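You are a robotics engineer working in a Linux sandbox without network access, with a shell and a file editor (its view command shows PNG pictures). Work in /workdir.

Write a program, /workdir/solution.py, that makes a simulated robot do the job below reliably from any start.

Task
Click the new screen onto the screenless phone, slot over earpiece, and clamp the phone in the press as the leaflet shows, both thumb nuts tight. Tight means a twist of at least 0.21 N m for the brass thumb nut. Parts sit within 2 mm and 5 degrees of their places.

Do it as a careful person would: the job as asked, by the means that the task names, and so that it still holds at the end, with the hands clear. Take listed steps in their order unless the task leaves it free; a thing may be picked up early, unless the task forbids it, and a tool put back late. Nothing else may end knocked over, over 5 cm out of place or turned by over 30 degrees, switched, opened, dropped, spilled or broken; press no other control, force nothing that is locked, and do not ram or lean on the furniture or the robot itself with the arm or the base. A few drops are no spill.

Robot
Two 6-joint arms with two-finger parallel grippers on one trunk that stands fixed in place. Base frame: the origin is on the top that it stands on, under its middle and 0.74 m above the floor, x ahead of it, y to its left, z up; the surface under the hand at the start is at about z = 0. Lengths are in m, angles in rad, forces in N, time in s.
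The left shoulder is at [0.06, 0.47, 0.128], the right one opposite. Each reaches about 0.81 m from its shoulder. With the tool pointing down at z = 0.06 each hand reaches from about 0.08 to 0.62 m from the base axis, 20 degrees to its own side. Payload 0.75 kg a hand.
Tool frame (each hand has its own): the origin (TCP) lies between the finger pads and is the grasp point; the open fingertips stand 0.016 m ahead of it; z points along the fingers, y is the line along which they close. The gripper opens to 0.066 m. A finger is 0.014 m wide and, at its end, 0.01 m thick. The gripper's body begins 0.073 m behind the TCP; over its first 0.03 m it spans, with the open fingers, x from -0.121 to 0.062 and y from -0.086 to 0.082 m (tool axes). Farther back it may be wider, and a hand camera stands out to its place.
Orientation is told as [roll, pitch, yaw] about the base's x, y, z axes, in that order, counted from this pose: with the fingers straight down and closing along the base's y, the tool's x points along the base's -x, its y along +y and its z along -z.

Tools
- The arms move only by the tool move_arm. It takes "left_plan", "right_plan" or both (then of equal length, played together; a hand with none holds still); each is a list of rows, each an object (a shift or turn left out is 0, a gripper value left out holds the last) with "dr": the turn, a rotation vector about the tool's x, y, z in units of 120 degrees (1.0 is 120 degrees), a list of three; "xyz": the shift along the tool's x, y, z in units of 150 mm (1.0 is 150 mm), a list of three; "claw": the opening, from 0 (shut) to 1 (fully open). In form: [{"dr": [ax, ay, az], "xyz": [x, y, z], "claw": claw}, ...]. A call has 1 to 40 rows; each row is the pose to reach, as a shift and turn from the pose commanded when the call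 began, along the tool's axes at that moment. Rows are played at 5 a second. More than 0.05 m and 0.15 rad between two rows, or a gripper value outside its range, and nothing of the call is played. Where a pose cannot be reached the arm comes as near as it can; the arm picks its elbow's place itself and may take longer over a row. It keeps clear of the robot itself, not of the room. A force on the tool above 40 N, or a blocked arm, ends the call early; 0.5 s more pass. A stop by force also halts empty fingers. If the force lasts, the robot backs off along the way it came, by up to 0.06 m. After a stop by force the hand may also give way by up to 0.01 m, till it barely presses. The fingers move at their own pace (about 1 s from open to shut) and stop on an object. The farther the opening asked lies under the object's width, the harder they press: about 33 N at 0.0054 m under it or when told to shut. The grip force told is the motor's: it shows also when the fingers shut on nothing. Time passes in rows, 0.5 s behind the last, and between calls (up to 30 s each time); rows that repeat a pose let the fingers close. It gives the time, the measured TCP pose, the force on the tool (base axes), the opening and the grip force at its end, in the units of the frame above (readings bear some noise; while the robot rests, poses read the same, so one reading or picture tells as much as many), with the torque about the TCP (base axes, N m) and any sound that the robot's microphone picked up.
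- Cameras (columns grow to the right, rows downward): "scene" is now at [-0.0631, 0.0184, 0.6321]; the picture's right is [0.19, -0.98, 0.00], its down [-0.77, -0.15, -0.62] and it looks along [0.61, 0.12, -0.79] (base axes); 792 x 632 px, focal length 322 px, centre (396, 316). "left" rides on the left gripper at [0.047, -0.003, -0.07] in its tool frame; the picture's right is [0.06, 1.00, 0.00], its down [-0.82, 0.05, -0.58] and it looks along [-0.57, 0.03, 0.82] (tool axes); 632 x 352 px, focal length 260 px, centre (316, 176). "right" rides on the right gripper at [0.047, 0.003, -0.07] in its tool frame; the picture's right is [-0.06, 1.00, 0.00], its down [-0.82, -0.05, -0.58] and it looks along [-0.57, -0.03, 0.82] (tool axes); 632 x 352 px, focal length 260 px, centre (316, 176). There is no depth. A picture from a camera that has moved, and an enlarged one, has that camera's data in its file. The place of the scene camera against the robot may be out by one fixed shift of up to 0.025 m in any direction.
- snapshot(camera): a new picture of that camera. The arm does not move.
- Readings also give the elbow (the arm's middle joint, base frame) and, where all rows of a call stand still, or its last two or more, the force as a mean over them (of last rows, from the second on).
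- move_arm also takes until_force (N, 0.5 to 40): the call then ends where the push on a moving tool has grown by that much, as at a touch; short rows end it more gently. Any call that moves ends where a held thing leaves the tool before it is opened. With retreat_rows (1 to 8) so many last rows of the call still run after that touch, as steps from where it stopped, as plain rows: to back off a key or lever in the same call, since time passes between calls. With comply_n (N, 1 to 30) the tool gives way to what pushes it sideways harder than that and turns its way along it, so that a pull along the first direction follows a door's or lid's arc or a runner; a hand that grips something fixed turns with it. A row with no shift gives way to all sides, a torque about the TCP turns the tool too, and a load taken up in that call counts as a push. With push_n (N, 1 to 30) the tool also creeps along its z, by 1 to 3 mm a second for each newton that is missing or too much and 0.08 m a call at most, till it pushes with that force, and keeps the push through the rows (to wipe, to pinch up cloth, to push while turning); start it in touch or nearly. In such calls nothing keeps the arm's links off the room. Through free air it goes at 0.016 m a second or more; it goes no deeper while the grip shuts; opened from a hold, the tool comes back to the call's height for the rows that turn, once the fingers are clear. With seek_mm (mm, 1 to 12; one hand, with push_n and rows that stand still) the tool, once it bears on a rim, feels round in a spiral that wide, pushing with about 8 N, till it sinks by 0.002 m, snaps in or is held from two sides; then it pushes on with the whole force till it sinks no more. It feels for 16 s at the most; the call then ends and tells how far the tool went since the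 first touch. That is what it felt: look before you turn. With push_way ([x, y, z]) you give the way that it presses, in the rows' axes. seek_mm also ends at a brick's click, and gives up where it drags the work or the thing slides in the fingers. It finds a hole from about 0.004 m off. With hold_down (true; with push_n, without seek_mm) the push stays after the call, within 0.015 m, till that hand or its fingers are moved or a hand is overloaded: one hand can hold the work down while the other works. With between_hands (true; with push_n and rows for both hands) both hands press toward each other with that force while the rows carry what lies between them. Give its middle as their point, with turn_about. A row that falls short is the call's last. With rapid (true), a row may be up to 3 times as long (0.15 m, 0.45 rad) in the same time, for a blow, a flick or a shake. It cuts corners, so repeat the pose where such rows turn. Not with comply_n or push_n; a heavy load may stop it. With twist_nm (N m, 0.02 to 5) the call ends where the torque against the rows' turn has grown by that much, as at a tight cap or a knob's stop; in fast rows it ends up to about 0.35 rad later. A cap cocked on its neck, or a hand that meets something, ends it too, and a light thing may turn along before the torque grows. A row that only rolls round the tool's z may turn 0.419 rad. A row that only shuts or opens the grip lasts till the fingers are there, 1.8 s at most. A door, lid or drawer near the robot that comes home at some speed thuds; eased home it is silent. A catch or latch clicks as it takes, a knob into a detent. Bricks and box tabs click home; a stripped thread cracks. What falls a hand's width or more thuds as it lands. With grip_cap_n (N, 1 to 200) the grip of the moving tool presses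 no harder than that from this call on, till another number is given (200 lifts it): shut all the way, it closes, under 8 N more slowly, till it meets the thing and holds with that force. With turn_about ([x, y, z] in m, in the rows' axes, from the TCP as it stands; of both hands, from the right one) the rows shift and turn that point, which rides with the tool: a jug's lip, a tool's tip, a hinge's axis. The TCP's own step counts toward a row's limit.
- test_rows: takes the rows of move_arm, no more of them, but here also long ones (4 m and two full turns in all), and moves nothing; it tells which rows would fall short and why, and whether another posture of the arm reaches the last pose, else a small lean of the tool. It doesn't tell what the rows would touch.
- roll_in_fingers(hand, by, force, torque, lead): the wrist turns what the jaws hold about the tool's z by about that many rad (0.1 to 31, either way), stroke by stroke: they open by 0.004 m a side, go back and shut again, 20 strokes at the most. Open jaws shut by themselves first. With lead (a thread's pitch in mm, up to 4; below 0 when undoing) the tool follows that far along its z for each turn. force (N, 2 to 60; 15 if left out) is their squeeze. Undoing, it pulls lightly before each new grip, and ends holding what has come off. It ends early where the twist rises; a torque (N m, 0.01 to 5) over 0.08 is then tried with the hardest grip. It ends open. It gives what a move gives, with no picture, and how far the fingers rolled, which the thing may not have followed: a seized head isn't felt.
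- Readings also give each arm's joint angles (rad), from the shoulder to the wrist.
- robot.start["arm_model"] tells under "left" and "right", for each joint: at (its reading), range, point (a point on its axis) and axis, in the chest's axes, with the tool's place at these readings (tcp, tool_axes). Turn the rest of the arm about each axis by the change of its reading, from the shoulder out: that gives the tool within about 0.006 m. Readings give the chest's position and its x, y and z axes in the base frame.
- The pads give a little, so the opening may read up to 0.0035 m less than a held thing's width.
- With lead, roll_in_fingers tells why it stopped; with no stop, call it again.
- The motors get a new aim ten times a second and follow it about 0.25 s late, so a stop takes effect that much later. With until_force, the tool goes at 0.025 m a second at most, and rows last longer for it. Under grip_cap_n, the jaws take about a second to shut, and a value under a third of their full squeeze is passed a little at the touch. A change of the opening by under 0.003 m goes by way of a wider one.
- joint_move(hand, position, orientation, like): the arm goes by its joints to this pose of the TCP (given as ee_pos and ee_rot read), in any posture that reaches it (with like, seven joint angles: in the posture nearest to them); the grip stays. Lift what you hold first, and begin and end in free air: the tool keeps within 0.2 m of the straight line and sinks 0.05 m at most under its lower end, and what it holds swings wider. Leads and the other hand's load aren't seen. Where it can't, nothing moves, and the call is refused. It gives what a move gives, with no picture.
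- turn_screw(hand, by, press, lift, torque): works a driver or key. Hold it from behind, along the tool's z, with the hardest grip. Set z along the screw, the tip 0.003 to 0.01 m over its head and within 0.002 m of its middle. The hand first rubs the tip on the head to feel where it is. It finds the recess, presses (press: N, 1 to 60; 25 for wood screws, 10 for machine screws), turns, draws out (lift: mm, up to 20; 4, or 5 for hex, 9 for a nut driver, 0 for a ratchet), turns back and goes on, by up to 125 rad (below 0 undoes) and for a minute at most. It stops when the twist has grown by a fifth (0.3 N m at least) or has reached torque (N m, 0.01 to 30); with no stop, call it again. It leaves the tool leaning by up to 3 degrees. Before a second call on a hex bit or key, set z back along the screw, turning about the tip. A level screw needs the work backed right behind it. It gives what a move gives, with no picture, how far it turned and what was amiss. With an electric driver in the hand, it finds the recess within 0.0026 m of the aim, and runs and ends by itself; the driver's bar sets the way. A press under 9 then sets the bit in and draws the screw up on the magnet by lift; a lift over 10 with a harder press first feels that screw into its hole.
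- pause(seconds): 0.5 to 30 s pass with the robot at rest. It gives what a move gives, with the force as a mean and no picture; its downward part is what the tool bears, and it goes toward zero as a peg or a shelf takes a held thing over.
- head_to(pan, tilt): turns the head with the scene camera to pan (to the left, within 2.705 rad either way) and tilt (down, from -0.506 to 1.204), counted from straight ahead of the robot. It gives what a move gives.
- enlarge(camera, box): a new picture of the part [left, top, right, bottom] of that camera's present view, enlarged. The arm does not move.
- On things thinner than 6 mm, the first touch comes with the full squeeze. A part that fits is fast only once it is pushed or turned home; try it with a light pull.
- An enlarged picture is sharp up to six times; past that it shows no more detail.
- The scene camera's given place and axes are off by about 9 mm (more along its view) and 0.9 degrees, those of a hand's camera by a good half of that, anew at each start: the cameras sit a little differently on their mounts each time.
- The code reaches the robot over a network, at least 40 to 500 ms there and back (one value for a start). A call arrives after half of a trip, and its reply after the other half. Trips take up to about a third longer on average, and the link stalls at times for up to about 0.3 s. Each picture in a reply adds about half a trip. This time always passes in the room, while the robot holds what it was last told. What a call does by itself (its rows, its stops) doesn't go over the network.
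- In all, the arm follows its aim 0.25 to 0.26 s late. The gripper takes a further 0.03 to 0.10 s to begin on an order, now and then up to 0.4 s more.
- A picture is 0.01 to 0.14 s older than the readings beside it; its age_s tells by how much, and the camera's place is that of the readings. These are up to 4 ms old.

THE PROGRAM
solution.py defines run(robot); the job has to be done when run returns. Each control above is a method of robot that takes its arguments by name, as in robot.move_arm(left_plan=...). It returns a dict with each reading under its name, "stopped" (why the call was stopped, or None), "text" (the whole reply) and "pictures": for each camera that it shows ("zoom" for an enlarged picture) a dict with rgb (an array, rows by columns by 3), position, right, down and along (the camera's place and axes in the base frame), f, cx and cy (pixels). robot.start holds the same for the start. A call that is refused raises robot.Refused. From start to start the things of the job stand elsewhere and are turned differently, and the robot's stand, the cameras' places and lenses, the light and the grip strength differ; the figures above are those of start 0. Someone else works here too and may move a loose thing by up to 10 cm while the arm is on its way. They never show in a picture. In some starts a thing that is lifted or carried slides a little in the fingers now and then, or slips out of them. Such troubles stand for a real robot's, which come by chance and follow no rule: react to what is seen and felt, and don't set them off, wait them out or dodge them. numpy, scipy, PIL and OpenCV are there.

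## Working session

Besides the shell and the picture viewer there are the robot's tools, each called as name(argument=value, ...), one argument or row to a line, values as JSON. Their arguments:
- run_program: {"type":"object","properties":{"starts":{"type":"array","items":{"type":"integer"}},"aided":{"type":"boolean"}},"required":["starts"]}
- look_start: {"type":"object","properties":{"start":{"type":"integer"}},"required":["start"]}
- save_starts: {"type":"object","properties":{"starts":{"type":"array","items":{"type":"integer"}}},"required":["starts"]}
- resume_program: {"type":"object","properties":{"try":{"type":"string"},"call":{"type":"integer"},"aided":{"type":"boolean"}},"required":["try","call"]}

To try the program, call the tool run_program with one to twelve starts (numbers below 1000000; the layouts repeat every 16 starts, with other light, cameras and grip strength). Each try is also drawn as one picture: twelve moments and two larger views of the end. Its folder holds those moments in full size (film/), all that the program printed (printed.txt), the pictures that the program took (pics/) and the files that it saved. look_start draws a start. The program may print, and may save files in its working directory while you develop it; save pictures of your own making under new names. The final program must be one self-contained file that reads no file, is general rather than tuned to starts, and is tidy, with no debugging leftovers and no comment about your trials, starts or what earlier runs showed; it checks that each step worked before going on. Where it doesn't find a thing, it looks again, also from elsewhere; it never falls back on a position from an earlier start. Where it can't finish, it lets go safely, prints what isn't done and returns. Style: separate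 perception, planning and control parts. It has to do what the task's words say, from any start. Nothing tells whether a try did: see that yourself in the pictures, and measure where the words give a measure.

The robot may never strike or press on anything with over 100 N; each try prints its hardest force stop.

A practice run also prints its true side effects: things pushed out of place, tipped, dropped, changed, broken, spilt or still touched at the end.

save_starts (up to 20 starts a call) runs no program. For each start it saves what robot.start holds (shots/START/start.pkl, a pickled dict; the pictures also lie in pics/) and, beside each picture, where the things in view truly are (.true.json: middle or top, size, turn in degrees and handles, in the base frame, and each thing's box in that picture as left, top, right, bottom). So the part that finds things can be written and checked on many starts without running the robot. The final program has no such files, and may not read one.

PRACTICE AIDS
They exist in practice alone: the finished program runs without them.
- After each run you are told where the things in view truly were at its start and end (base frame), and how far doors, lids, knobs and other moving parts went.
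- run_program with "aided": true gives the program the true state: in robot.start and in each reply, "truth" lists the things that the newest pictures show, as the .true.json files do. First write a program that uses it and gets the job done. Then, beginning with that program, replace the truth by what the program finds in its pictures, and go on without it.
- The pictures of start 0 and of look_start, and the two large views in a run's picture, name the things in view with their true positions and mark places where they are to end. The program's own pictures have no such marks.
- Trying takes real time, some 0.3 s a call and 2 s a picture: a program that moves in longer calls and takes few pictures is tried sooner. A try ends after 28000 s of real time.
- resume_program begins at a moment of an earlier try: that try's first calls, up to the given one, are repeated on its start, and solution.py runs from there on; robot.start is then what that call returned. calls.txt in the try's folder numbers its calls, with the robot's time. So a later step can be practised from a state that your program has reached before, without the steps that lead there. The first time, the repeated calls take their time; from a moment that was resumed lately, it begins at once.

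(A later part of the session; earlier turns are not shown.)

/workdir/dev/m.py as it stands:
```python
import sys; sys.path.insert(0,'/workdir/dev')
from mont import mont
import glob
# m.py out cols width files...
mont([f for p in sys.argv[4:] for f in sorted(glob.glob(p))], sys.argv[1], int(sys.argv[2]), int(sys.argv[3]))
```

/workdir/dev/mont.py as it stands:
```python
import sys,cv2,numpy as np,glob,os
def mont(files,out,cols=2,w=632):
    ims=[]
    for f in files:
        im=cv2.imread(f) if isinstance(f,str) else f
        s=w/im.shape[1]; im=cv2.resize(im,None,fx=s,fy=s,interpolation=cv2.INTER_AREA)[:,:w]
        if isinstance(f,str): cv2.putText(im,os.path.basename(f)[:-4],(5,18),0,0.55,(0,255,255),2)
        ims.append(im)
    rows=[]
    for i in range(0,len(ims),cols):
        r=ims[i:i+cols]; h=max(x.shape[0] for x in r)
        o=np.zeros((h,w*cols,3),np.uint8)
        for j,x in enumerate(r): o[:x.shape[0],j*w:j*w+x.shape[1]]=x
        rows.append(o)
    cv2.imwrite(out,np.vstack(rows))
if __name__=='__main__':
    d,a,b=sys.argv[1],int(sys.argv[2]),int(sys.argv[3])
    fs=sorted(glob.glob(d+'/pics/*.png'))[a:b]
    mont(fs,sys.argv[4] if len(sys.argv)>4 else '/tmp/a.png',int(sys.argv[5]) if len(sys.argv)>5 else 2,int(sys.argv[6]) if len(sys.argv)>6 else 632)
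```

View /workdir/runs/040_start116/film.png

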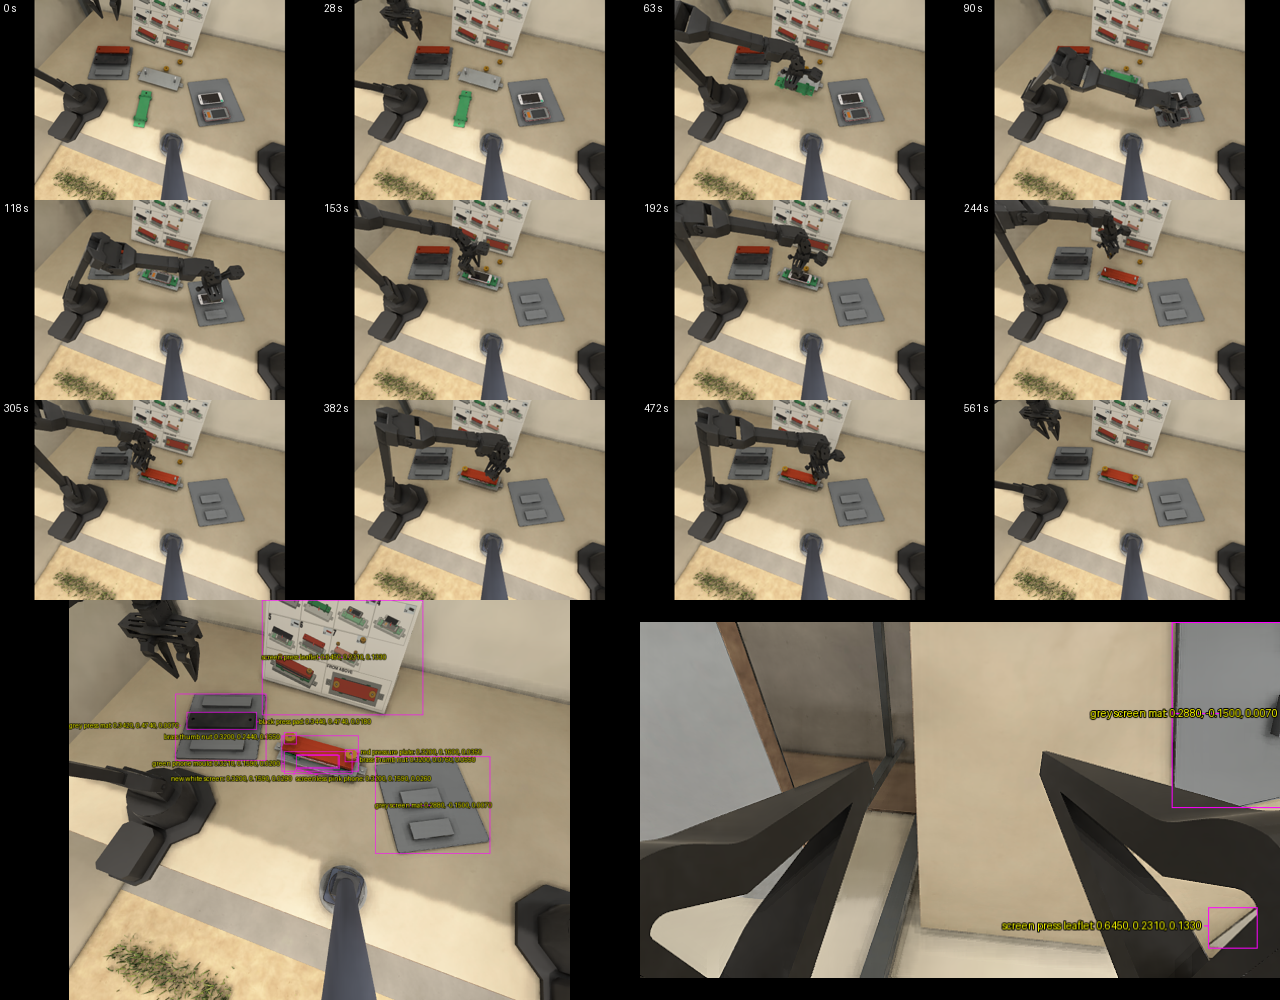

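```bash
cd /workdir; cat src/c_vision.py
```

```text
# =============================================================================
# Perception
# =============================================================================

def ramp(x, low, high):
    return np.clip((x - low) / (high - low), 0, 1)


class View:
    """One picture and the camera body that took it."""

    def __init__(self, picture, camera):
        self.camera = camera
        self.rgb = np.ascontiguousarray(picture['rgb'][:, :, :3], np.float32)
        self.f = float(picture['f'])
        self.centre = np.array([picture['cx'], picture['cy']], float) - 0.5
        self.size = np.array(self.rgb.shape[1::-1])
        self._maps = {}

    def project(self, points):
        local = apply(inv(self.camera.world), points)
        depth = np.maximum(local[..., 2], 1e-3)
        return self.centre + self.f * local[..., :2] / depth[..., None], local

    def inside(self, pixels, margin=3):
        return np.all((pixels >= margin) & (pixels <= self.size - 1 - margin), axis=-1)

    def smooth(self, sigma):
        if sigma not in self._maps:
            self._maps[sigma] = cv2.GaussianBlur(self.rgb, (0, 0), sigma)
        return self._maps[sigma]

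    def colour(self, name):
        """How much each pixel (0 to 1) belongs to a colour class."""
        if name not in self._maps:
            r, g, b = np.moveaxis(self.smooth(0.7), 2, 0) + 6
            value = np.maximum(np.maximum(r, g), b)
            light = max(np.percentile(value, 85), 120)
            warmth = (r - b) / value
            if name == 'green':
                out = ramp((g - r) / g, 0.15, 0.3) * ramp((g - b) / g, 0.03, 0.12)
            elif name == 'red':
                out = ramp((r - g) / r, 0.47, 0.57)
            elif name == 'brass':
                out = ramp((g - b) / g, 0.32, 0.44) * ramp((r - g) / r, 0.55, 0.47) * ramp((r - g) / r, -0.15, -0.05)
            elif name == 'brass or glare':
                out = np.maximum(self.colour('brass'), ramp(g, 240, 250) * ramp(g - r, -16, -9))
            elif name == 'dark':
                out = ramp(value / light, 0.53, 0.21) * ramp(np.abs(warmth), 0.5, 0.35)
            elif name == 'dim':
                out = ramp(value / light, 0.75, 0.5) * ramp(np.abs(warmth), 0.5, 0.35)
            elif name == 'white':
                out = ramp(np.minimum(g, b) / light, 0.55, 0.8)
            else:
                usual = np.percentile(warmth[value > 0.6 * light], 75)
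                out = ramp(usual - warmth, 0.06, 0.12) * ramp(value / light, 0.35, 0.45) * ramp((g - r) / g, 0.25, 0.15)
            self._maps[name] = out.astype(np.float32)
        return self._maps[name]

    def ridges(self):
        """Edge strength (0 to 1) for eight directions of the edge's normal."""
        if 'ridges' not in self._maps:
            image = self.smooth(1.0)
            scale = 8 * (image.mean(axis=2, keepdims=True) + 40)
            gx, gy = cv2.Sobel(image, -1, 1, 0) / scale, cv2.Sobel(image, -1, 0, 1) / scale
            xx, xy, yy = (gx * gx).sum(2), (gx * gy).sum(2), (gy * gy).sum(2)
            maps = []
            for a in np.arange(8) * np.pi / 8:
                across = np.maximum(xx * np.cos(a) ** 2 + 2 * xy * np.cos(a) * np.sin(a) + yy * np.sin(a) ** 2, 0)
                strength = np.maximum(np.sqrt(across) - 1.5 * np.sqrt(np.maximum(xx + yy - across, 0)) - 0.008, 0)
                maps.append((strength / (strength + 0.03)).astype(np.float32))
            self._maps['ridges'] = maps
        return self._maps['ridges']


def hidden(points, eye, bodies):
    """Which of the points the bodies' solids hide from the eye."""
    out = np.zeros(len(points), bool)
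    for body in bodies:
        T = inv(body.world)
        start, end = apply(T, points), apply(T, eye)
        for planes in body.shape.solids:
            a = start @ planes[:, :3].T + planes[:, 3] + 0.12 * MM
            b = planes[:, :3] @ end + planes[:, 3] + 0.12 * MM
            if np.all(b < 0):
                continue
            cross = a / np.where(np.abs(a - b) < 1e-12, 1e-12, a - b)
            enter = np.where(a > 0, np.where(b > 0, 2.0, cross), 0.0).max(axis=1)
            leave = np.where((a <= 0) & (b > 0), cross, 1.0).min(axis=1)
            out |= enter < leave
    return out


def patch_points(view, body, box, blockers):
    """The visible ones of 21 points on a colour patch (x0, x1, y0, y1) of a body."""
    grid = [(x * MM, y * MM, body.shape.top) for x in np.linspace(*box[:2], 7) for y in np.linspace(*box[2:], 3)]
    points = apply(body.world, grid)
    others = [other for other in blockers if other is not body]
    return points[view.inside(view.project(points)[0]) & ~hidden(points, view.camera.world[:3, 3], others)]


def colour_share(view, body, blockers):
    """The share of a body's visible patches that have their colour."""
    shares, weights = [], []
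    for name, weight, *box in body.shape.patches:
        u, v = view.project(patch_points(view, body, box, blockers))[0].round().astype(int).T
        if weight > 0 and len(u):
            shares.append(view.colour(name)[v, u].mean())
            weights.append(weight * len(u))
    return float(np.average(shares, weights=weights)) if shares else 0.0


class Sight:
    """The edges of one body that one view should show."""

    def __init__(self, view, body, blockers):
        self.view, self.body = view, body
        eye = view.camera.world[:3, 3]
        edges = body.shape.edges_from(apply(inv(body.world), eye))
        points = apply(body.world, edges[:, :3])
        pixels, local = view.project(points)
        keep = np.flatnonzero(view.inside(pixels) & (local[:, 2] > 0.01))
        self.index = keep[~hidden(points[keep], eye, set(blockers) | {body})]
        self.edges = edges[self.index]
        self.found = np.zeros((len(self.index), 2))
        self.trust = np.zeros(len(self.index))
        self.update()

    def update(self):
        T = self.body.world
        self.points = apply(T, self.edges[:, :3])
        self.pixels, local = self.view.project(self.points)
        ahead = self.view.project(self.points + 1e-4 * self.edges[:, 3:6] @ T[:3, :3].T)[0] - self.pixels
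        self.tangent = ahead / np.maximum(np.linalg.norm(ahead, axis=1, keepdims=True), 1e-9)
        self.normal = np.c_[-self.tangent[:, 1], self.tangent[:, 0]]
        self.per_mm = self.view.f * MM / np.maximum(local[:, 2], 0.01)

    def measure(self, reach):
        """Look across each edge, up to reach (mm), for the nearest clear step in colour."""
        if not len(self.edges):
            return
        window = np.maximum(reach * self.per_mm, 1.5)
        step = max(0.5, window.max() / 24)
        offsets = step * np.arange(-int(window.max() / step) - 3, int(window.max() / step) + 4)
        image = self.view.smooth(0.6 if step < 1 else 1.2)
        across = self.pixels[:, None] + offsets[None, :, None] * self.normal[:, None]
        strips = []
        for along in (-1.5, 0.0, 1.5):
            at = (across + along * self.tangent[:, None]).astype(np.float32)
            strips.append(cv2.remap(image, at[..., 0], at[..., 1], cv2.INTER_CUBIC, borderMode=cv2.BORDER_REPLICATE))
        profile = sum(strips) / 3
        slope = np.gradient(profile, step, axis=1)
        contrast = self.edges[:, 6:9]
        strength = np.where(contrast.any(axis=1)[:, None], np.einsum('nlc,nc->nl', slope, contrast),
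                            np.linalg.norm(slope, axis=2))
        askew = np.linalg.norm(strips[2] - strips[0], axis=2) / 3
        clear = np.maximum(strength - askew - 1.5, 0) / (profile.mean(axis=2) + 40)
        clear = clear / (clear + 0.04)
        peak = np.zeros(strength.shape, bool)
        peak[:, 1:-1] = (strength[:, 1:-1] >= strength[:, :-2]) & (strength[:, 1:-1] > strength[:, 2:])
        peak &= (np.abs(offsets) <= window[:, None]) & self.view.inside(across, 1)
        worth = peak * clear * np.exp(-(offsets / window[:, None]) ** 2)
        rows, best = np.arange(len(worth)), np.clip(worth.argmax(axis=1), 1, len(offsets) - 2)
        before, middle, after = (strength[rows, best + k] for k in (-1, 0, 1))
        fine = np.clip(0.5 * (before - after) / np.minimum(before - 2 * middle + after, -1e-6), -0.5, 0.5)
        self.found = self.pixels + (offsets[best] + fine * step)[:, None] * self.normal
        self.trust = np.where(worth[rows, best] > 0.05, clear[rows, best], 0.0)

    def misses(self):
        return np.einsum('ni,ni->n', self.found - self.pixels, self.normal)

    def agreement(self):
        """The share of the expected edges that the picture shows in their place."""
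        if len(self.edges) < 8:
            return 0.0
        good = (self.trust > 0) & (np.abs(self.misses()) < np.maximum(0.9, 0.35 * self.per_mm))
        return float(np.average(good, weights=self.edges[:, 9]))


def image_motion(view, body, points, free):
    """How the points' pixels move with each free body's six pose numbers."""
    camera = view.camera.world
    local = apply(inv(camera), points)
    depth = np.maximum(local[:, 2], 0.01)
    lens = np.zeros((len(points), 2, 3))
    lens[:, 0, 0] = lens[:, 1, 1] = view.f / depth
    lens[:, :, 2] = -view.f * local[:, :2] / depth[:, None] ** 2
    lens = lens @ camera[:3, :3].T
    J = np.zeros((len(points), 2, 6 * len(free)))
    for k, mover in enumerate(free):
        sign = int(body.rides_on(mover)) - int(view.camera.rides_on(mover))
        if sign:
            T = mover.world
            J[:, :, 6 * k:6 * k + 3] = sign * lens @ T[:3, :3]
            J[:, :, 6 * k + 3:6 * k + 6] = sign * np.cross((points - T[:3, 3])[:, None], lens) @ T[:3, :3]
    return J


class Fit:
    """Moves free bodies until their shapes lie on the pictures.

    pairs lists (view, body); free maps a body to the spread of its pose about
    where it is now; blockers are the bodies that may hide edges.
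    """

    def __init__(self, pairs, free, blockers):
        self.pairs, self.free, self.blockers = pairs, list(free), blockers
        self.start = [body.local.copy() for body in self.free]
        self.sigma = np.concatenate([free[body] for body in self.free])
        self.sights = []

    def offset(self):
        return np.concatenate([between(T, body.local) for T, body in zip(self.start, self.free)])

    def step(self, change):
        for k, body in enumerate(self.free):
            body.local = moved(body.local, change[6 * k:6 * k + 6])

    def undo(self):
        for T, body in zip(self.start, self.free):
            body.local = T.copy()

    def look(self):
        self.sights = [Sight(view, body, self.blockers) for view, body in self.pairs]
        return self.sights

    def search(self, blurs=(5.0, 2.5, 1.2), trials=3000):
        """A random search over blurred edge and colour maps (blurs in mm), for poses that are far off."""
        rng = np.random.default_rng(0)
        width = None
        for blur in blurs:
            terms = [term for sight in self.look() for term in self._search_terms(sight, blur)]
            if not terms:
                break
            stiffness = sum(np.einsum('nia,nib->ab', J, J) / scale ** 2 for _, _, J, _, _, scale in terms)
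            stiffness /= sum(len(term[1]) for term in terms)
            for reach, count in ((width, 2 * trials), (blur, trials)):
                precision = np.diag(self.sigma ** -2.0) + (stiffness / reach ** 2 if reach else 0)
                root = np.linalg.cholesky(np.linalg.inv(precision))
                if reach == width:
                    best = np.zeros(len(self.sigma))
                changes = best + np.vstack([0 * best, rng.standard_normal((count, len(best))) @ root.T])
                score = -0.006 * (((changes + self.offset()) / self.sigma) ** 2).sum(axis=1)
                score += self._search_score(terms, changes.astype(np.float32))
                best = changes[score.argmax()]
            self.step(best)
            width = blur * 1.1
        return self

    def _search_terms(self, sight, blur):
        view, body = sight.view, sight.body
        if len(sight.edges) < 6:
            return
        scale = float(np.median(sight.per_mm))
        shrink = max(1, int(blur * scale / 2))
        sigma = max(0.6 * blur * scale / shrink, 0.6)

        def soften(image, grow):
            if grow:
                image = cv2.dilate(image, np.ones((2 * int(0.4 * blur * scale) + 1,) * 2, np.uint8))
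            small = cv2.resize(image, None, fx=1 / shrink, fy=1 / shrink, interpolation=cv2.INTER_AREA)
            return cv2.GaussianBlur(small, (0, 0), sigma)

        def term(maps, layer, points, weights):
            pixels = (view.project(points)[0] + 0.5) / shrink
            return maps, pixels, image_motion(view, body, points, self.free) / shrink, layer, weights, scale / shrink

        some = slice(None, None, max(1, len(sight.edges) // 120))
        layer = np.round(np.arctan2(sight.normal[some, 1], sight.normal[some, 0]) * 8 / np.pi).astype(int) % 8
        weights = sight.edges[some, 9]
        yield term(np.array([soften(m, True) for m in view.ridges()]), layer, sight.points[some], weights / weights.sum())
        for name, weight, *box in body.shape.patches:
            points = patch_points(view, body, box, self.blockers)
            if len(points):
                yield term(soften(view.colour(name), False)[None], 0, points, np.full(len(points), weight / 35))

    @staticmethod
    def _search_score(terms, changes):
        score = 0
        for maps, pixels, J, layer, weights, _ in terms:
            at = (pixels.reshape(-1) + changes @ J.reshape(-1, J.shape[2]).T.astype(np.float32)).astype(int)
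            u, v = np.clip(at[:, 0::2], 0, maps.shape[2] - 1), np.clip(at[:, 1::2], 0, maps.shape[1] - 1)
            score = score + maps[layer, v, u] @ weights
        return score

    def refine(self, reaches=(3.0, 2.0, 1.2, 0.8, 0.5, 0.5)):
        """Robust least squares on the edges, in ever narrower windows (mm)."""
        for k, reach in enumerate(reaches):
            if k in (0, len(reaches) - 2):
                self.look()
            for sight in self.sights:
                sight.measure(reach)
            for _ in range(3):
                H, g = np.diag(self.sigma ** -2.0), -self.offset() / self.sigma ** 2
                for sight in self.sights:
                    J = np.einsum('ni,nia->na', sight.normal, image_motion(sight.view, sight.body, sight.points, self.free))
                    miss, weight = sight.misses(), self.weights(sight, reach)
                    H, g = H + J.T @ (J * weight[:, None]), g + J.T @ (weight * miss)
                self.step(np.linalg.solve(H, g))
                for sight in self.sights:
                    sight.update()
        return self

    @staticmethod
    def weights(sight, reach):
        soft = np.maximum(0.35 * reach * sight.per_mm, 0.45)
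        noise = 0.5 ** 2 + (0.2 * sight.per_mm) ** 2
        return sight.trust * sight.edges[:, 9] / noise / (1 + (sight.misses() / soft) ** 2)

    def agreement(self, body=None, view=None):
        """The worst agreement among the sights of this body or view that show enough."""
        shares = [s.agreement() for s in self.sights
                  if body in (None, s.body) and view in (None, s.view) and len(s.edges) >= 8]
        return min(shares, default=0.0)

    def overall(self, view, bodies):
        """The agreement of all that a view should show of these bodies, or None if that is too little."""
        sights = [s for s in self.sights if s.view is view and s.body in bodies]
        counts = [len(s.edges) * (len(s.edges) >= 8) for s in sights]
        return float(np.average([s.agreement() for s in sights], weights=counts)) if sum(counts) >= 25 else None


def candidates(view, shape, height, area, count=3, tilt=0.0):
    """The best places (score, pose) by its colours for a shape in an area (x0, x1, y0, y1), flat or tilted sideways."""
    cell = 3 * MM if shape.length > 0.05 else 1.5 * MM
    margin = int((shape.length / 2 + 15 * MM) / cell)
    corners = np.array([(x, y) for x in area[:2] for y in area[2:]])
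    lens = np.array([[view.f, 0, view.centre[0]], [0, view.f, view.centre[1]], [0, 0, 1]]) @ inv(view.camera.world)[:3]
    ray = view.camera.world[:3, 3] - (*corners.mean(axis=0), height)
    found = []
    for yaw in np.arange(0, max(shape.symmetry, DEG), 5 * DEG):
        T = flat(0, 0, height, yaw) @ pose(turn=(tilt, 0, 0))
        plane = pose(apply(T, (0, 0, shape.top)) * (0, 0, 1))
        plane[:2, :2] = T[:2, :2] - np.outer(ray[:2] / ray[2], T[2, :2])
        if np.linalg.det(plane) < 0.25:
            continue
        extent = corners @ np.linalg.inv(plane[:2, :2]).T
        low = extent.min(axis=0)
        grid = np.array([[0, cell, low[0] - margin * cell], [cell, 0, low[1] - margin * cell], [0, 0, 0], [0, 0, 1]])
        i, j, score = patch_scores(view, shape, lens @ plane @ grid, (np.ptp(extent, axis=0) / cell).astype(int) + 1, margin, cell)
        ground = (low + cell * np.c_[i, j]) @ plane[:2, :2].T
        score[((ground < area[0::2]) | (ground > area[1::2])).any(axis=1)] = 0
        for _ in range(count if len(i) else 0):
            k = score.argmax()
            found.append((float(score[k]), shifted(T, (*(ground[k] - shape.top * T[:2, 2]), 0))))
            score[np.hypot(i - i[k], j - j[k]) < 0.7 * shape.width / cell] = 0
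    best = []
    for score, T in sorted(found, key=lambda item: -item[0]):
        if len(best) < count and score > 0.1 and all(norm(T[:3, 3] - other[:3, 3]) > 0.7 * shape.width for _, other in best):
            best.append((score, T))
    return best


def patch_scores(view, shape, warp, size, margin, cell):
    """The cells of a grid (laid on the picture by warp) that show a shape's main colour, and how well all its colours fit."""
    n, m = size
    sums = {name: cv2.integral(cv2.warpPerspective(view.colour(name), warp, (m + 2 * margin, n + 2 * margin),
                                                   flags=cv2.INTER_LINEAR | cv2.WARP_INVERSE_MAP))
            for name in {patch[0] for patch in shape.patches}}
    i, j = np.mgrid[:n, :m].reshape(2, -1)
    score = np.ones(len(i))
    for k, (name, weight, *box) in enumerate(shape.patches):
        i0, i1, j0, j1 = np.round(np.array(box) * MM / cell).astype(int) + margin + (0, 1, 0, 1)
        S = sums[name]
        if k == 0:
            total = S[i1:i1 + n, j1:j1 + m] - S[i0:i0 + n, j1:j1 + m] - S[i1:i1 + n, j0:j0 + m] + S[i0:i0 + n, j0:j0 + m]
            keep = total.ravel() > 0.3 * (i1 - i0) * (j1 - j0)
            i, j, score = i[keep], j[keep], score[keep]
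        total = S[i + i1, j + j1] - S[i + i0, j + j1] - S[i + i1, j + j0] + S[i + i0, j + j0]
        mean = np.clip(total / ((i1 - i0) * (j1 - j0)), 0, 1)
        score *= (0.04 + 0.96 * (mean if weight > 0 else 1 - mean)) ** abs(weight)
    return i, j, score
```

```bash
cd /workdir; cat dev/off.py; cat src/b_shapes.py; python3 dev/m.py /tmp/a.png 3 500 runs/040_start116/pics/003_scene.png runs/040_start116/pics/00{4,5,6,7,9}_zoom.png runs/040_start116/pics/01{0,1,2}_zoom.png; ls dev
```

```text
import sys; sys.path.insert(0,'/workdir/dev')
from util import *
import time, os
os.chdir('/tmp')
exec(srcs(*sorted(glob.glob('/workdir/src/*.py'))))
exec(open('/workdir/dev/debug.py').read())
def _say(*a): _print('[%.0fs]' % (_time.time()-_n['t0']), *a, flush=True)
print=_print
class Fake:
    """answers pictures from a run's stored ones"""
    def __init__(s, run, scene, zooms):
        s.scene=load('/workdir/runs/%s/pics/%03d_scene'%(run,scene)); s.zooms=[load('/workdir/runs/%s/pics/%03d_zoom'%(run,k)) for k in zooms]
    def snapshot(s, camera): return {'pictures':{'scene':s.scene}}
    def enlarge(s, camera, box):
        c=np.array([(box[0]+box[2])/2,(box[1]+box[3])/2]); d=(c-[s.scene['cx'],s.scene['cy']])/s.scene['f']
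        def off(z): return np.abs((d*z['f']+[z['cx'],z['cy']])/z['rgb'].shape[1::-1]-.5).max()
        z=min(s.zooms,key=off) if s.zooms else None
        return {'pictures':{'zoom':z if z is not None and off(z)<.42 else s.scene}}
def state(run,k,robot=None):
    job=_load('/workdir/runs/%s/state_%d.pkl'%(run,k),robot)
    for n in job.bench.nuts: n.shape=nut_shape()
    job.planner=Planner(job.bench,job.arms); job.handler=Handler(job.arms,job.bench,job.planner)
    for a in job.arms: a.hand.local=pose((0.3,a.chain.shoulder[1],0.22))@DOWN
    return job
STUD_X, STUD_TOP, RIB_TOP = 84 * MM, 61 * MM, 14 * MM
THREAD_LEAD = 1.25 * MM / (2 * np.pi)
FINGER_TIP = np.array([4.0, 0, 15.8]) * MM
FULL_GAP = 66 * MM


def surround(colour, half_length, half_width, weight):
    """Patches that ask for another colour all round a rectangle."""
    x, y = half_length, half_width
    boxes = [(-x, x, y + 5, y + 9), (-x, x, -y - 9, -y - 5), (x + 5, x + 9, -y, y), (-x - 9, -x - 5, -y, y)]
    return [(colour, -weight / 4, *box) for box in boxes]


def press_shape():
    x, y = 111.65, 45.25
    s = Shape(2 * x, 2 * y, 14)
    s.frame(-x, x, -y, y, 13.3, (30, 14))
    s.frame(-x, x, -y, y, 0.5, (14, 6), weight=0.3)
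    s.block(-x, x, -y, y, 0, 13.3)
    for k in (-1, 1):
        s.line((k * 133.5, -11.7, 5.5), (k * 133.5, 11.7, 5.5), 5)
        for j in (-1, 1):
            s.line((k * x, j * 11.7, 5.5), (k * 133.5, j * 11.7, 5.5), 4)
        s.ring(k * 124, 0, 8.8, 4.5, 10, weight=0.5)
        s.block(k * x, k * 133.5, -11.7, 11.7, 0, 5.4)
        s.rod(k * 84, 0, 15, 58.8, 3.9, 16)
        s.ring(k * 84, 0, 13.8, 3.9, 12)
        s.ring(k * 84, 0, 43.6, 3.9, 12, weight=0.5)
        s.ring(k * 84, 0, 60.8, 2.9, 12)
        s.drum(k * 84, 0, 13.8, 58.8, 3.9)
    s.patches = [('grey', 1, -108, 108, -42, 42)] + surround('grey', 111, 45, 0.9)
    return s


def mould_shape():
    x, y, floor, wall = 96.9, 25.9, 7.7, 11.8
    s = Shape(2 * x, 2 * y, 8)
    s.block(-x, x, -y, y, 0, floor)
    for k in (-1, 1):
        s.ring(k * 84, 0, floor, 4.87, 16)
        for z, weight in ((floor, 1), (0.2, 0.4)):
            s.line((k * x, -y, z), (k * x, y, z), 10, weight=weight)
            s.line((-48.8, k * y, z), (48.8, k * y, z), 18, weight=weight)
            for j in (-1, 1):
                s.line((k * 65.7, j * y, z), (k * x, j * y, z), 6, weight=weight)
        for end in (64, 65.7):
            s.line((k * end, -30, wall), (k * end, 30, wall), 8, weight=0.5)
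        s.block(k * 48.8, k * 65.7, -32.8, 32.8, 0, floor)
        s.block(k * 64, k * 65.7, -32.8, 32.8, 0, wall)
        for j in (-1, 1):
            s.line((k * 48.8, j * 32.8, wall), (k * 65.7, j * 32.8, wall), 4)
            s.line((k * 48.8, j * 32.8, 0.2), (k * 65.7, j * 32.8, 0.2), 4, weight=0.4)
            s.line((k * 48.8, j * 31, wall), (k * 64, j * 31, wall), 3, weight=0.4)
            s.line((k * 48.8, j * y, floor), (k * 48.8, j * 30, floor), 2)
            s.block(k * 48.8, k * 65.7, j * 31, j * 32.8, 0, wall)
    s.patches = [('green', 1, -94, 94, -22, 22)] + surround('green', 97, 29, 0.5)
    return s


def slab_shape(x, y, top, colour):
    """The pad or the plate: a slab with a hole for each stud."""
    s = Shape(2 * x, 2 * y, top)
    s.frame(-x, x, -y, y, top - 0.3, (32, 12))
    s.frame(-x, x, -y, y, 0.25, (24, 8), weight=0.4)
    s.block(-x, x, -y, y, 0, top - 0.3)
    for k in (-1, 1):
        s.ring(k * 84, 0, top - 0.3, 4.85, 16)
    s.patches = [(colour, 1, 3 - x, x - 3, 3 - y, y - 3)] + surround(colour, x, y + 3, 0.8)
    return s


def phone_shape():
    """The open phone, with its earpiece toward -x."""
    x, y, floor = 62.45, 29.42, 5.5
    s = Shape(2 * x, 2 * y, floor, symmetry=2 * np.pi)
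    s.frame(-x, x, -y, y, 6.7, (18, 8), LESS_RED, 0.5, corner=7.9)
    s.frame(-58.67, 58.67, -25.58, 25.58, floor, (18, 8), DARKER, 0.7, corner=4.7)
    s.frame(-22.05, 46.1, -20, 20, floor, (16, 10), LIGHTER)
    s.frame(-44.1, -30.1, -14, 14, floor, (4, 8), BLUER)
    s.frame(-56.1, -51.1, -8, 8, floor, (1, 4), LIGHTER)
    s.ring(-53.6, 15, floor, 2.3, 8, LIGHTER)
    s.block(-x, x, -y, y, 0, floor, corner=7.9)
    s.patches = [('brass', 0.6, -42, -32, -12, 12), ('dim', 0.4, -19, 43, -17, 17), ('brass', -0.5, -24, 50, -22, 22),
                 ('brass', -0.3, -58, -50, -20, 20), ('dark', -0.2, -28, -25, -20, 20), ('dark', -0.2, 49, 55, -20, 20)]
    return s


def screen_shape():
    """The screen, with its slot toward -x."""
    x, y, top = 61, 28.13, 2
    s = Shape(2 * x, 2 * y, top, symmetry=2 * np.pi)
    s.frame(-x, x, -y, y, top, (18, 10), DARKER, 0.7, corner=7)
    s.frame(-45.76, 45.76, -25.3, 25.3, top, (20, 12), LIGHTER)
    s.frame(47.8, 57.7, -26.8, -15, top, (3, 3), REDDER)
    s.frame(-54.75, -51.9, -5.5, 5.5, top, (0, 3), LIGHTER)
    s.ring(-53.3, 14.9, top, 1.57, 6, LIGHTER)
    s.block(-x, x, -y, y, 0, top, corner=7)
    s.patches = [('dim', 0.35, -42, 42, -22, 22), ('white', 0.2, -58, -49, -24, -10), ('white', 0.2, 49, 58, -8, 24),
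                 ('green', 0.25, 50, 56, -24, -16), ('green', -0.3, -58, 44, -24, 24), ('white', -0.2, -42, 42, -22, 22)]
    return s


def nut_shape():
    """A thumb nut: a wheel with a hub under it."""
    s = Shape(30, 30, 16, symmetry=0)
    s.ring(0, 0, 15.55, 15, 40)
    s.ring(0, 0, 15.55, 4.35, 16)
    s.ring(0, 0, 4.2, 15, 32, weight=0.6)
    s.ring(0, 0, 0.1, 8.7, 24)
    s.ring(0, 0, 0.1, 4.35, 16)
    s.rod(0, 0, 5, 14.5, 15, 4, 0.5)
    s.drum(0, 0, 4.2, 15.55, 15)
    s.drum(0, 0, 0.1, 4.2, 8.7)
    s.patches = [('brass or glare', 1, -10, 10, -10, 10)] + surround('brass or glare', 15, 15, 0.7)
    return s


def mat_shape(x, y, rows, half_length):
    """A mat with its middle at x, y, and the raised blocks on which parts are laid out."""
    s = Shape()
    s.block(x - 115, x + 115, y - 125, y + 125, 0, 4)
    for row in rows:
        s.block(-half_length, half_length, row - 21.5, row + 21.5, 0, 14)
    return s


def robot_shape(shoulders):
    """The feet of the mast and of the arms."""
    s = Shape()
    s.drum(0, 0, 0, 250, 30)
    s.drum(0, 0, 0, 25, 60)
    for x, y, _ in shoulders:
        s.drum(x / MM, y / MM, 0, 180, 92)
        s.drum(x / MM, y / MM, 0, 20, 105)
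    return s


def finger_shape(k):
    """The finger on the tool's side k (1 or -1), in the tool's axes with the gripper shut."""
    s = Shape()
    s.line((8, -k * 0.13, 15.85), (-0.84, -k * 0.2, 15.72), 10)
    s.line((-0.84, -k * 0.2, 15.72), (-18.88, k * 4.73, -35), 30)
    s.line((8.82, k * 2.0, 15.84), (16.1, k * 17.4, -20), 30)
    s.line((2.4, k * 1.9, -1.3), (7.16, k * 4.15, -25), 12)
    return s


def blade_shape(k):
    """The room that a finger takes, a little widened."""
    s = Shape()
    s.hull([(x, k * y, z) for x, y, z in [(-1.5, -0.8, 16.5), (9.6, -0.8, 16.5), (-1.5, 2.8, 16.5), (9.6, 2.8, 16.5),
                                         (-27, 6, -55), (-27, 28, -55), (24, 6, -55), (24, 30, -55),
                                         (18, 20, -22), (-15, 20, -22)]])
    s.block(10, 27, k * 3, k * 27, -55, -30)
    s.block(-30, 28, k * 3, k * 45, -75, -55)
    return s


def gripper_shape():
    """The room that the gripper's body takes: rail, housing, camera and wrist."""
    s = Shape()
    s.block(-30, 30, -86, 86, -105, -73)
    s.block(-121, -30, -30, 30, -150, -73)
    s.hull([(x, y, z) for x, z in [(30, -82), (64, -58), (77, -77), (43, -101)] for y in (-22, 22)])
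    s.block(-40, 40, -45, 45, -240, -105)
    return s


P.pkl
__pycache__
base.py
brief.sh
debug.py
drops.py
exp1.py
exp10.py
exp11.py
exp12.py
exp13.py
exp14.py
exp15.py
exp16.py
exp17.py
exp18.py
exp19.py
exp2.py
exp3.py
exp4.py
exp5.py
exp6.py
exp7.py
exp8.py
exp9.py
fingerP.pkl
fingers_dev.py
kin.py
m.py
mk.sh
mont.py
off.py
parfit.py
plan_all.py
seg.sh
shapes_dev.py
t1.py
t2.py
t3.py
t4.py
t5.py
t6.py
tw.sh
util.py
```

View /tmp/a.png

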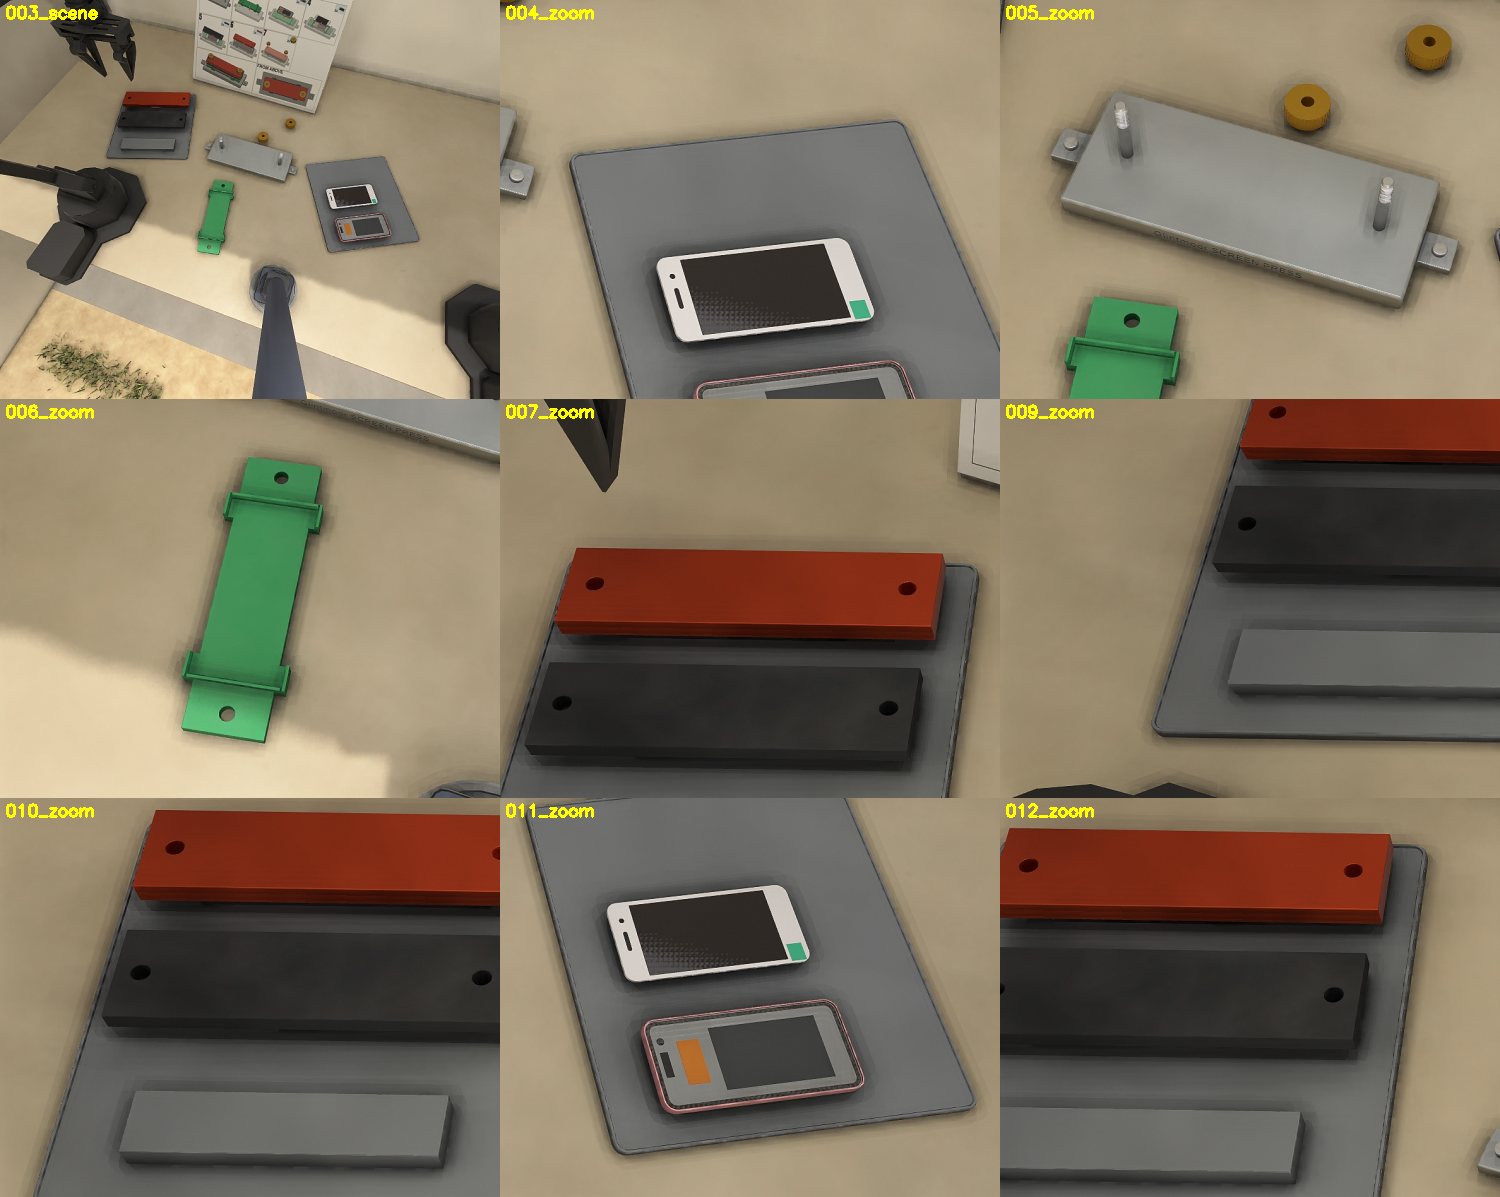

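```bash
cd /workdir; ls shots; cat dev/util.py | head -60; cat shots/116/pics/*scene*.true.json | head -c 1500; ls dev/t*.py; head -30 dev/t6.py
```

```text
0
1
10
100
101
102
103
104
105
106
107
108
109
11
110
111
112
113
114
115
116
117
118
119
12
13
14
15
2
3
4
5
6
7
8
9
import sys; sys.path.insert(0,'/workdir/dev')
import numpy as np, cv2, json, glob, os, pickle
from mont import mont
def load(path):
    path=path.replace('.png','')
    d=json.load(open(path+'.json')); d={k:(np.array(v) if isinstance(v,list) else v) for k,v in d.items()}
    d['rgb']=cv2.imread(path+'.png')[:,:,::-1].copy(); d['name']=path.split('/')[-3][:3]+'/'+os.path.basename(path)
    return d
def pic(run,n):
    return load(glob.glob(f'/workdir/runs/{run:03d}_*/pics/{n:03d}_*.png')[0])
def srcs(*names):
    return ''.join(open(n).read() for n in names)
def campose(p):
    T=np.eye(4); R=np.c_[p['right'],p['down'],p['along']]; U,_,V=np.linalg.svd(R); T[:3,:3]=U@V; T[:3,3]=p['position']; return T
def draw(view,sights,scale=1,crop=None):
    im=np.clip(view.rgb[:,:,::-1],0,255).astype(np.uint8).copy()
    if scale!=1: im=cv2.resize(im,None,fx=scale,fy=scale,interpolation=cv2.INTER_CUBIC)
    for s in sights:
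        if s.view is not view: continue
        good=(s.trust>0)&(np.abs(s.misses())<np.maximum(0.9,0.35*s.per_mm))
        for p,g in zip(s.pixels,good):
            q=(p+0.5)*scale-0.5
            cv2.circle(im,(int(q[0]*16),int(q[1]*16)),16,(255,255,0) if g else (255,0,255),-1,cv2.LINE_AA,4)
    return im
{"time_s": 0.0, "things": [{"name": "green phone mould", "centre": [0.128, 0.184, 0.006], "size": [0.194, 0.066, 0.012], "yaw": -170.0, "tilt": 0, "foot_top_z": [0.0, 0.012], "box": [312, 285, 371, 404]}, {"name": "screenless pink phone", "centre": [0.209, -0.165, 0.018], "size": [0.125, 0.059, 0.007], "yaw": -64.0, "tilt": 0, "foot_top_z": [0.014, 0.021], "box": [530, 338, 620, 384]}, {"name": "black press pad", "centre": [0.344, 0.474, 0.018], "size": [0.194, 0.056, 0.008], "yaw": -72.0, "tilt": 0, "foot_top_z": [0.014, 0.022], "box": [186, 177, 296, 204]}, {"name": "red pressure plate", "centre": [0.422, 0.5, 0.019], "size": [0.2, 0.054, 0.01], "yaw": -72.0, "tilt": 0, "foot_top_z": [0.014, 0.024], "box": [194, 145, 302, 170]}, {"name": "new white screen", "centre": [0.286, -0.127, 0.015], "size": [0.122, 0.056, 0.002], "yaw": -64.0, "tilt": 0, "foot_top_z": [0.014, 0.016], "box": [516, 292, 598, 331]}, {"name": "brass thumb nut", "centre": [0.397, 0.147, 0.008], "size": [0.03, 0.03, 0.016], "yaw": -31.0, "tilt": 0, "foot_top_z": [0.0, 0.016], "box": [408, 209, 425, 226]}, {"name": "brass thumb nut", "centre": [0.473, 0.085, 0.008], "size": [0.03, 0.03, 0.016], "yaw": -144.0, "tilt": 0, "foot_top_z": [0.0, 0.016], "box": [452, 188, 469, 204]}, {"name": "grey press mat", "centre": [0.342, 0.474, 0.007], "size": [0.23, 0.25, 0.014], "yaw": -72.0, "tilt": 0, "foot_top_z": [0.0, 0.014], "box": [168, 149, 311, 253]}, {"name": "screen press leaflet", "centre": [0.645, 0.231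, 0.1dev/t1.py
dev/t2.py
dev/t3.py
dev/t4.py
dev/t5.py
dev/t6.py
exec(open('/workdir/dev/off.py').read())
for f in sorted(glob.glob('/workdir/runs/*/state_1.pkl')):
    run=f.split('/')[-2]
    try: job=_load(f,None)
    except Exception as e: print(run,'skip'); continue
    b=job.bench; v=b.overview; v._maps={}
    r,g,bl=np.moveaxis(v.smooth(0.7),2,0)+6; val=np.maximum(np.maximum(r,g),bl); light=max(np.percentile(val,85),120)
    if b.pad not in b.known: b.pad.local=flat(.366,.254,.014,83.5*DEG)
    def at(body,box): 
        u,w=v.project(patch_points(v,body,box,[]))[0].round().astype(int).T; return np.median(val[w,u])/light
    print(run,'light %.0f pad %.2f mat %.2f %.2f'%(light,at(b.pad,(-80,80,-15,15)),at(b.pad,(-80,80,38,44)),at(b.pad,(-80,80,-44,-38))),'display %.2f battery %.2f'%(at(b.screen,(-40,40,-20,20)),at(b.phone,(-15,40,-15,15))))
```

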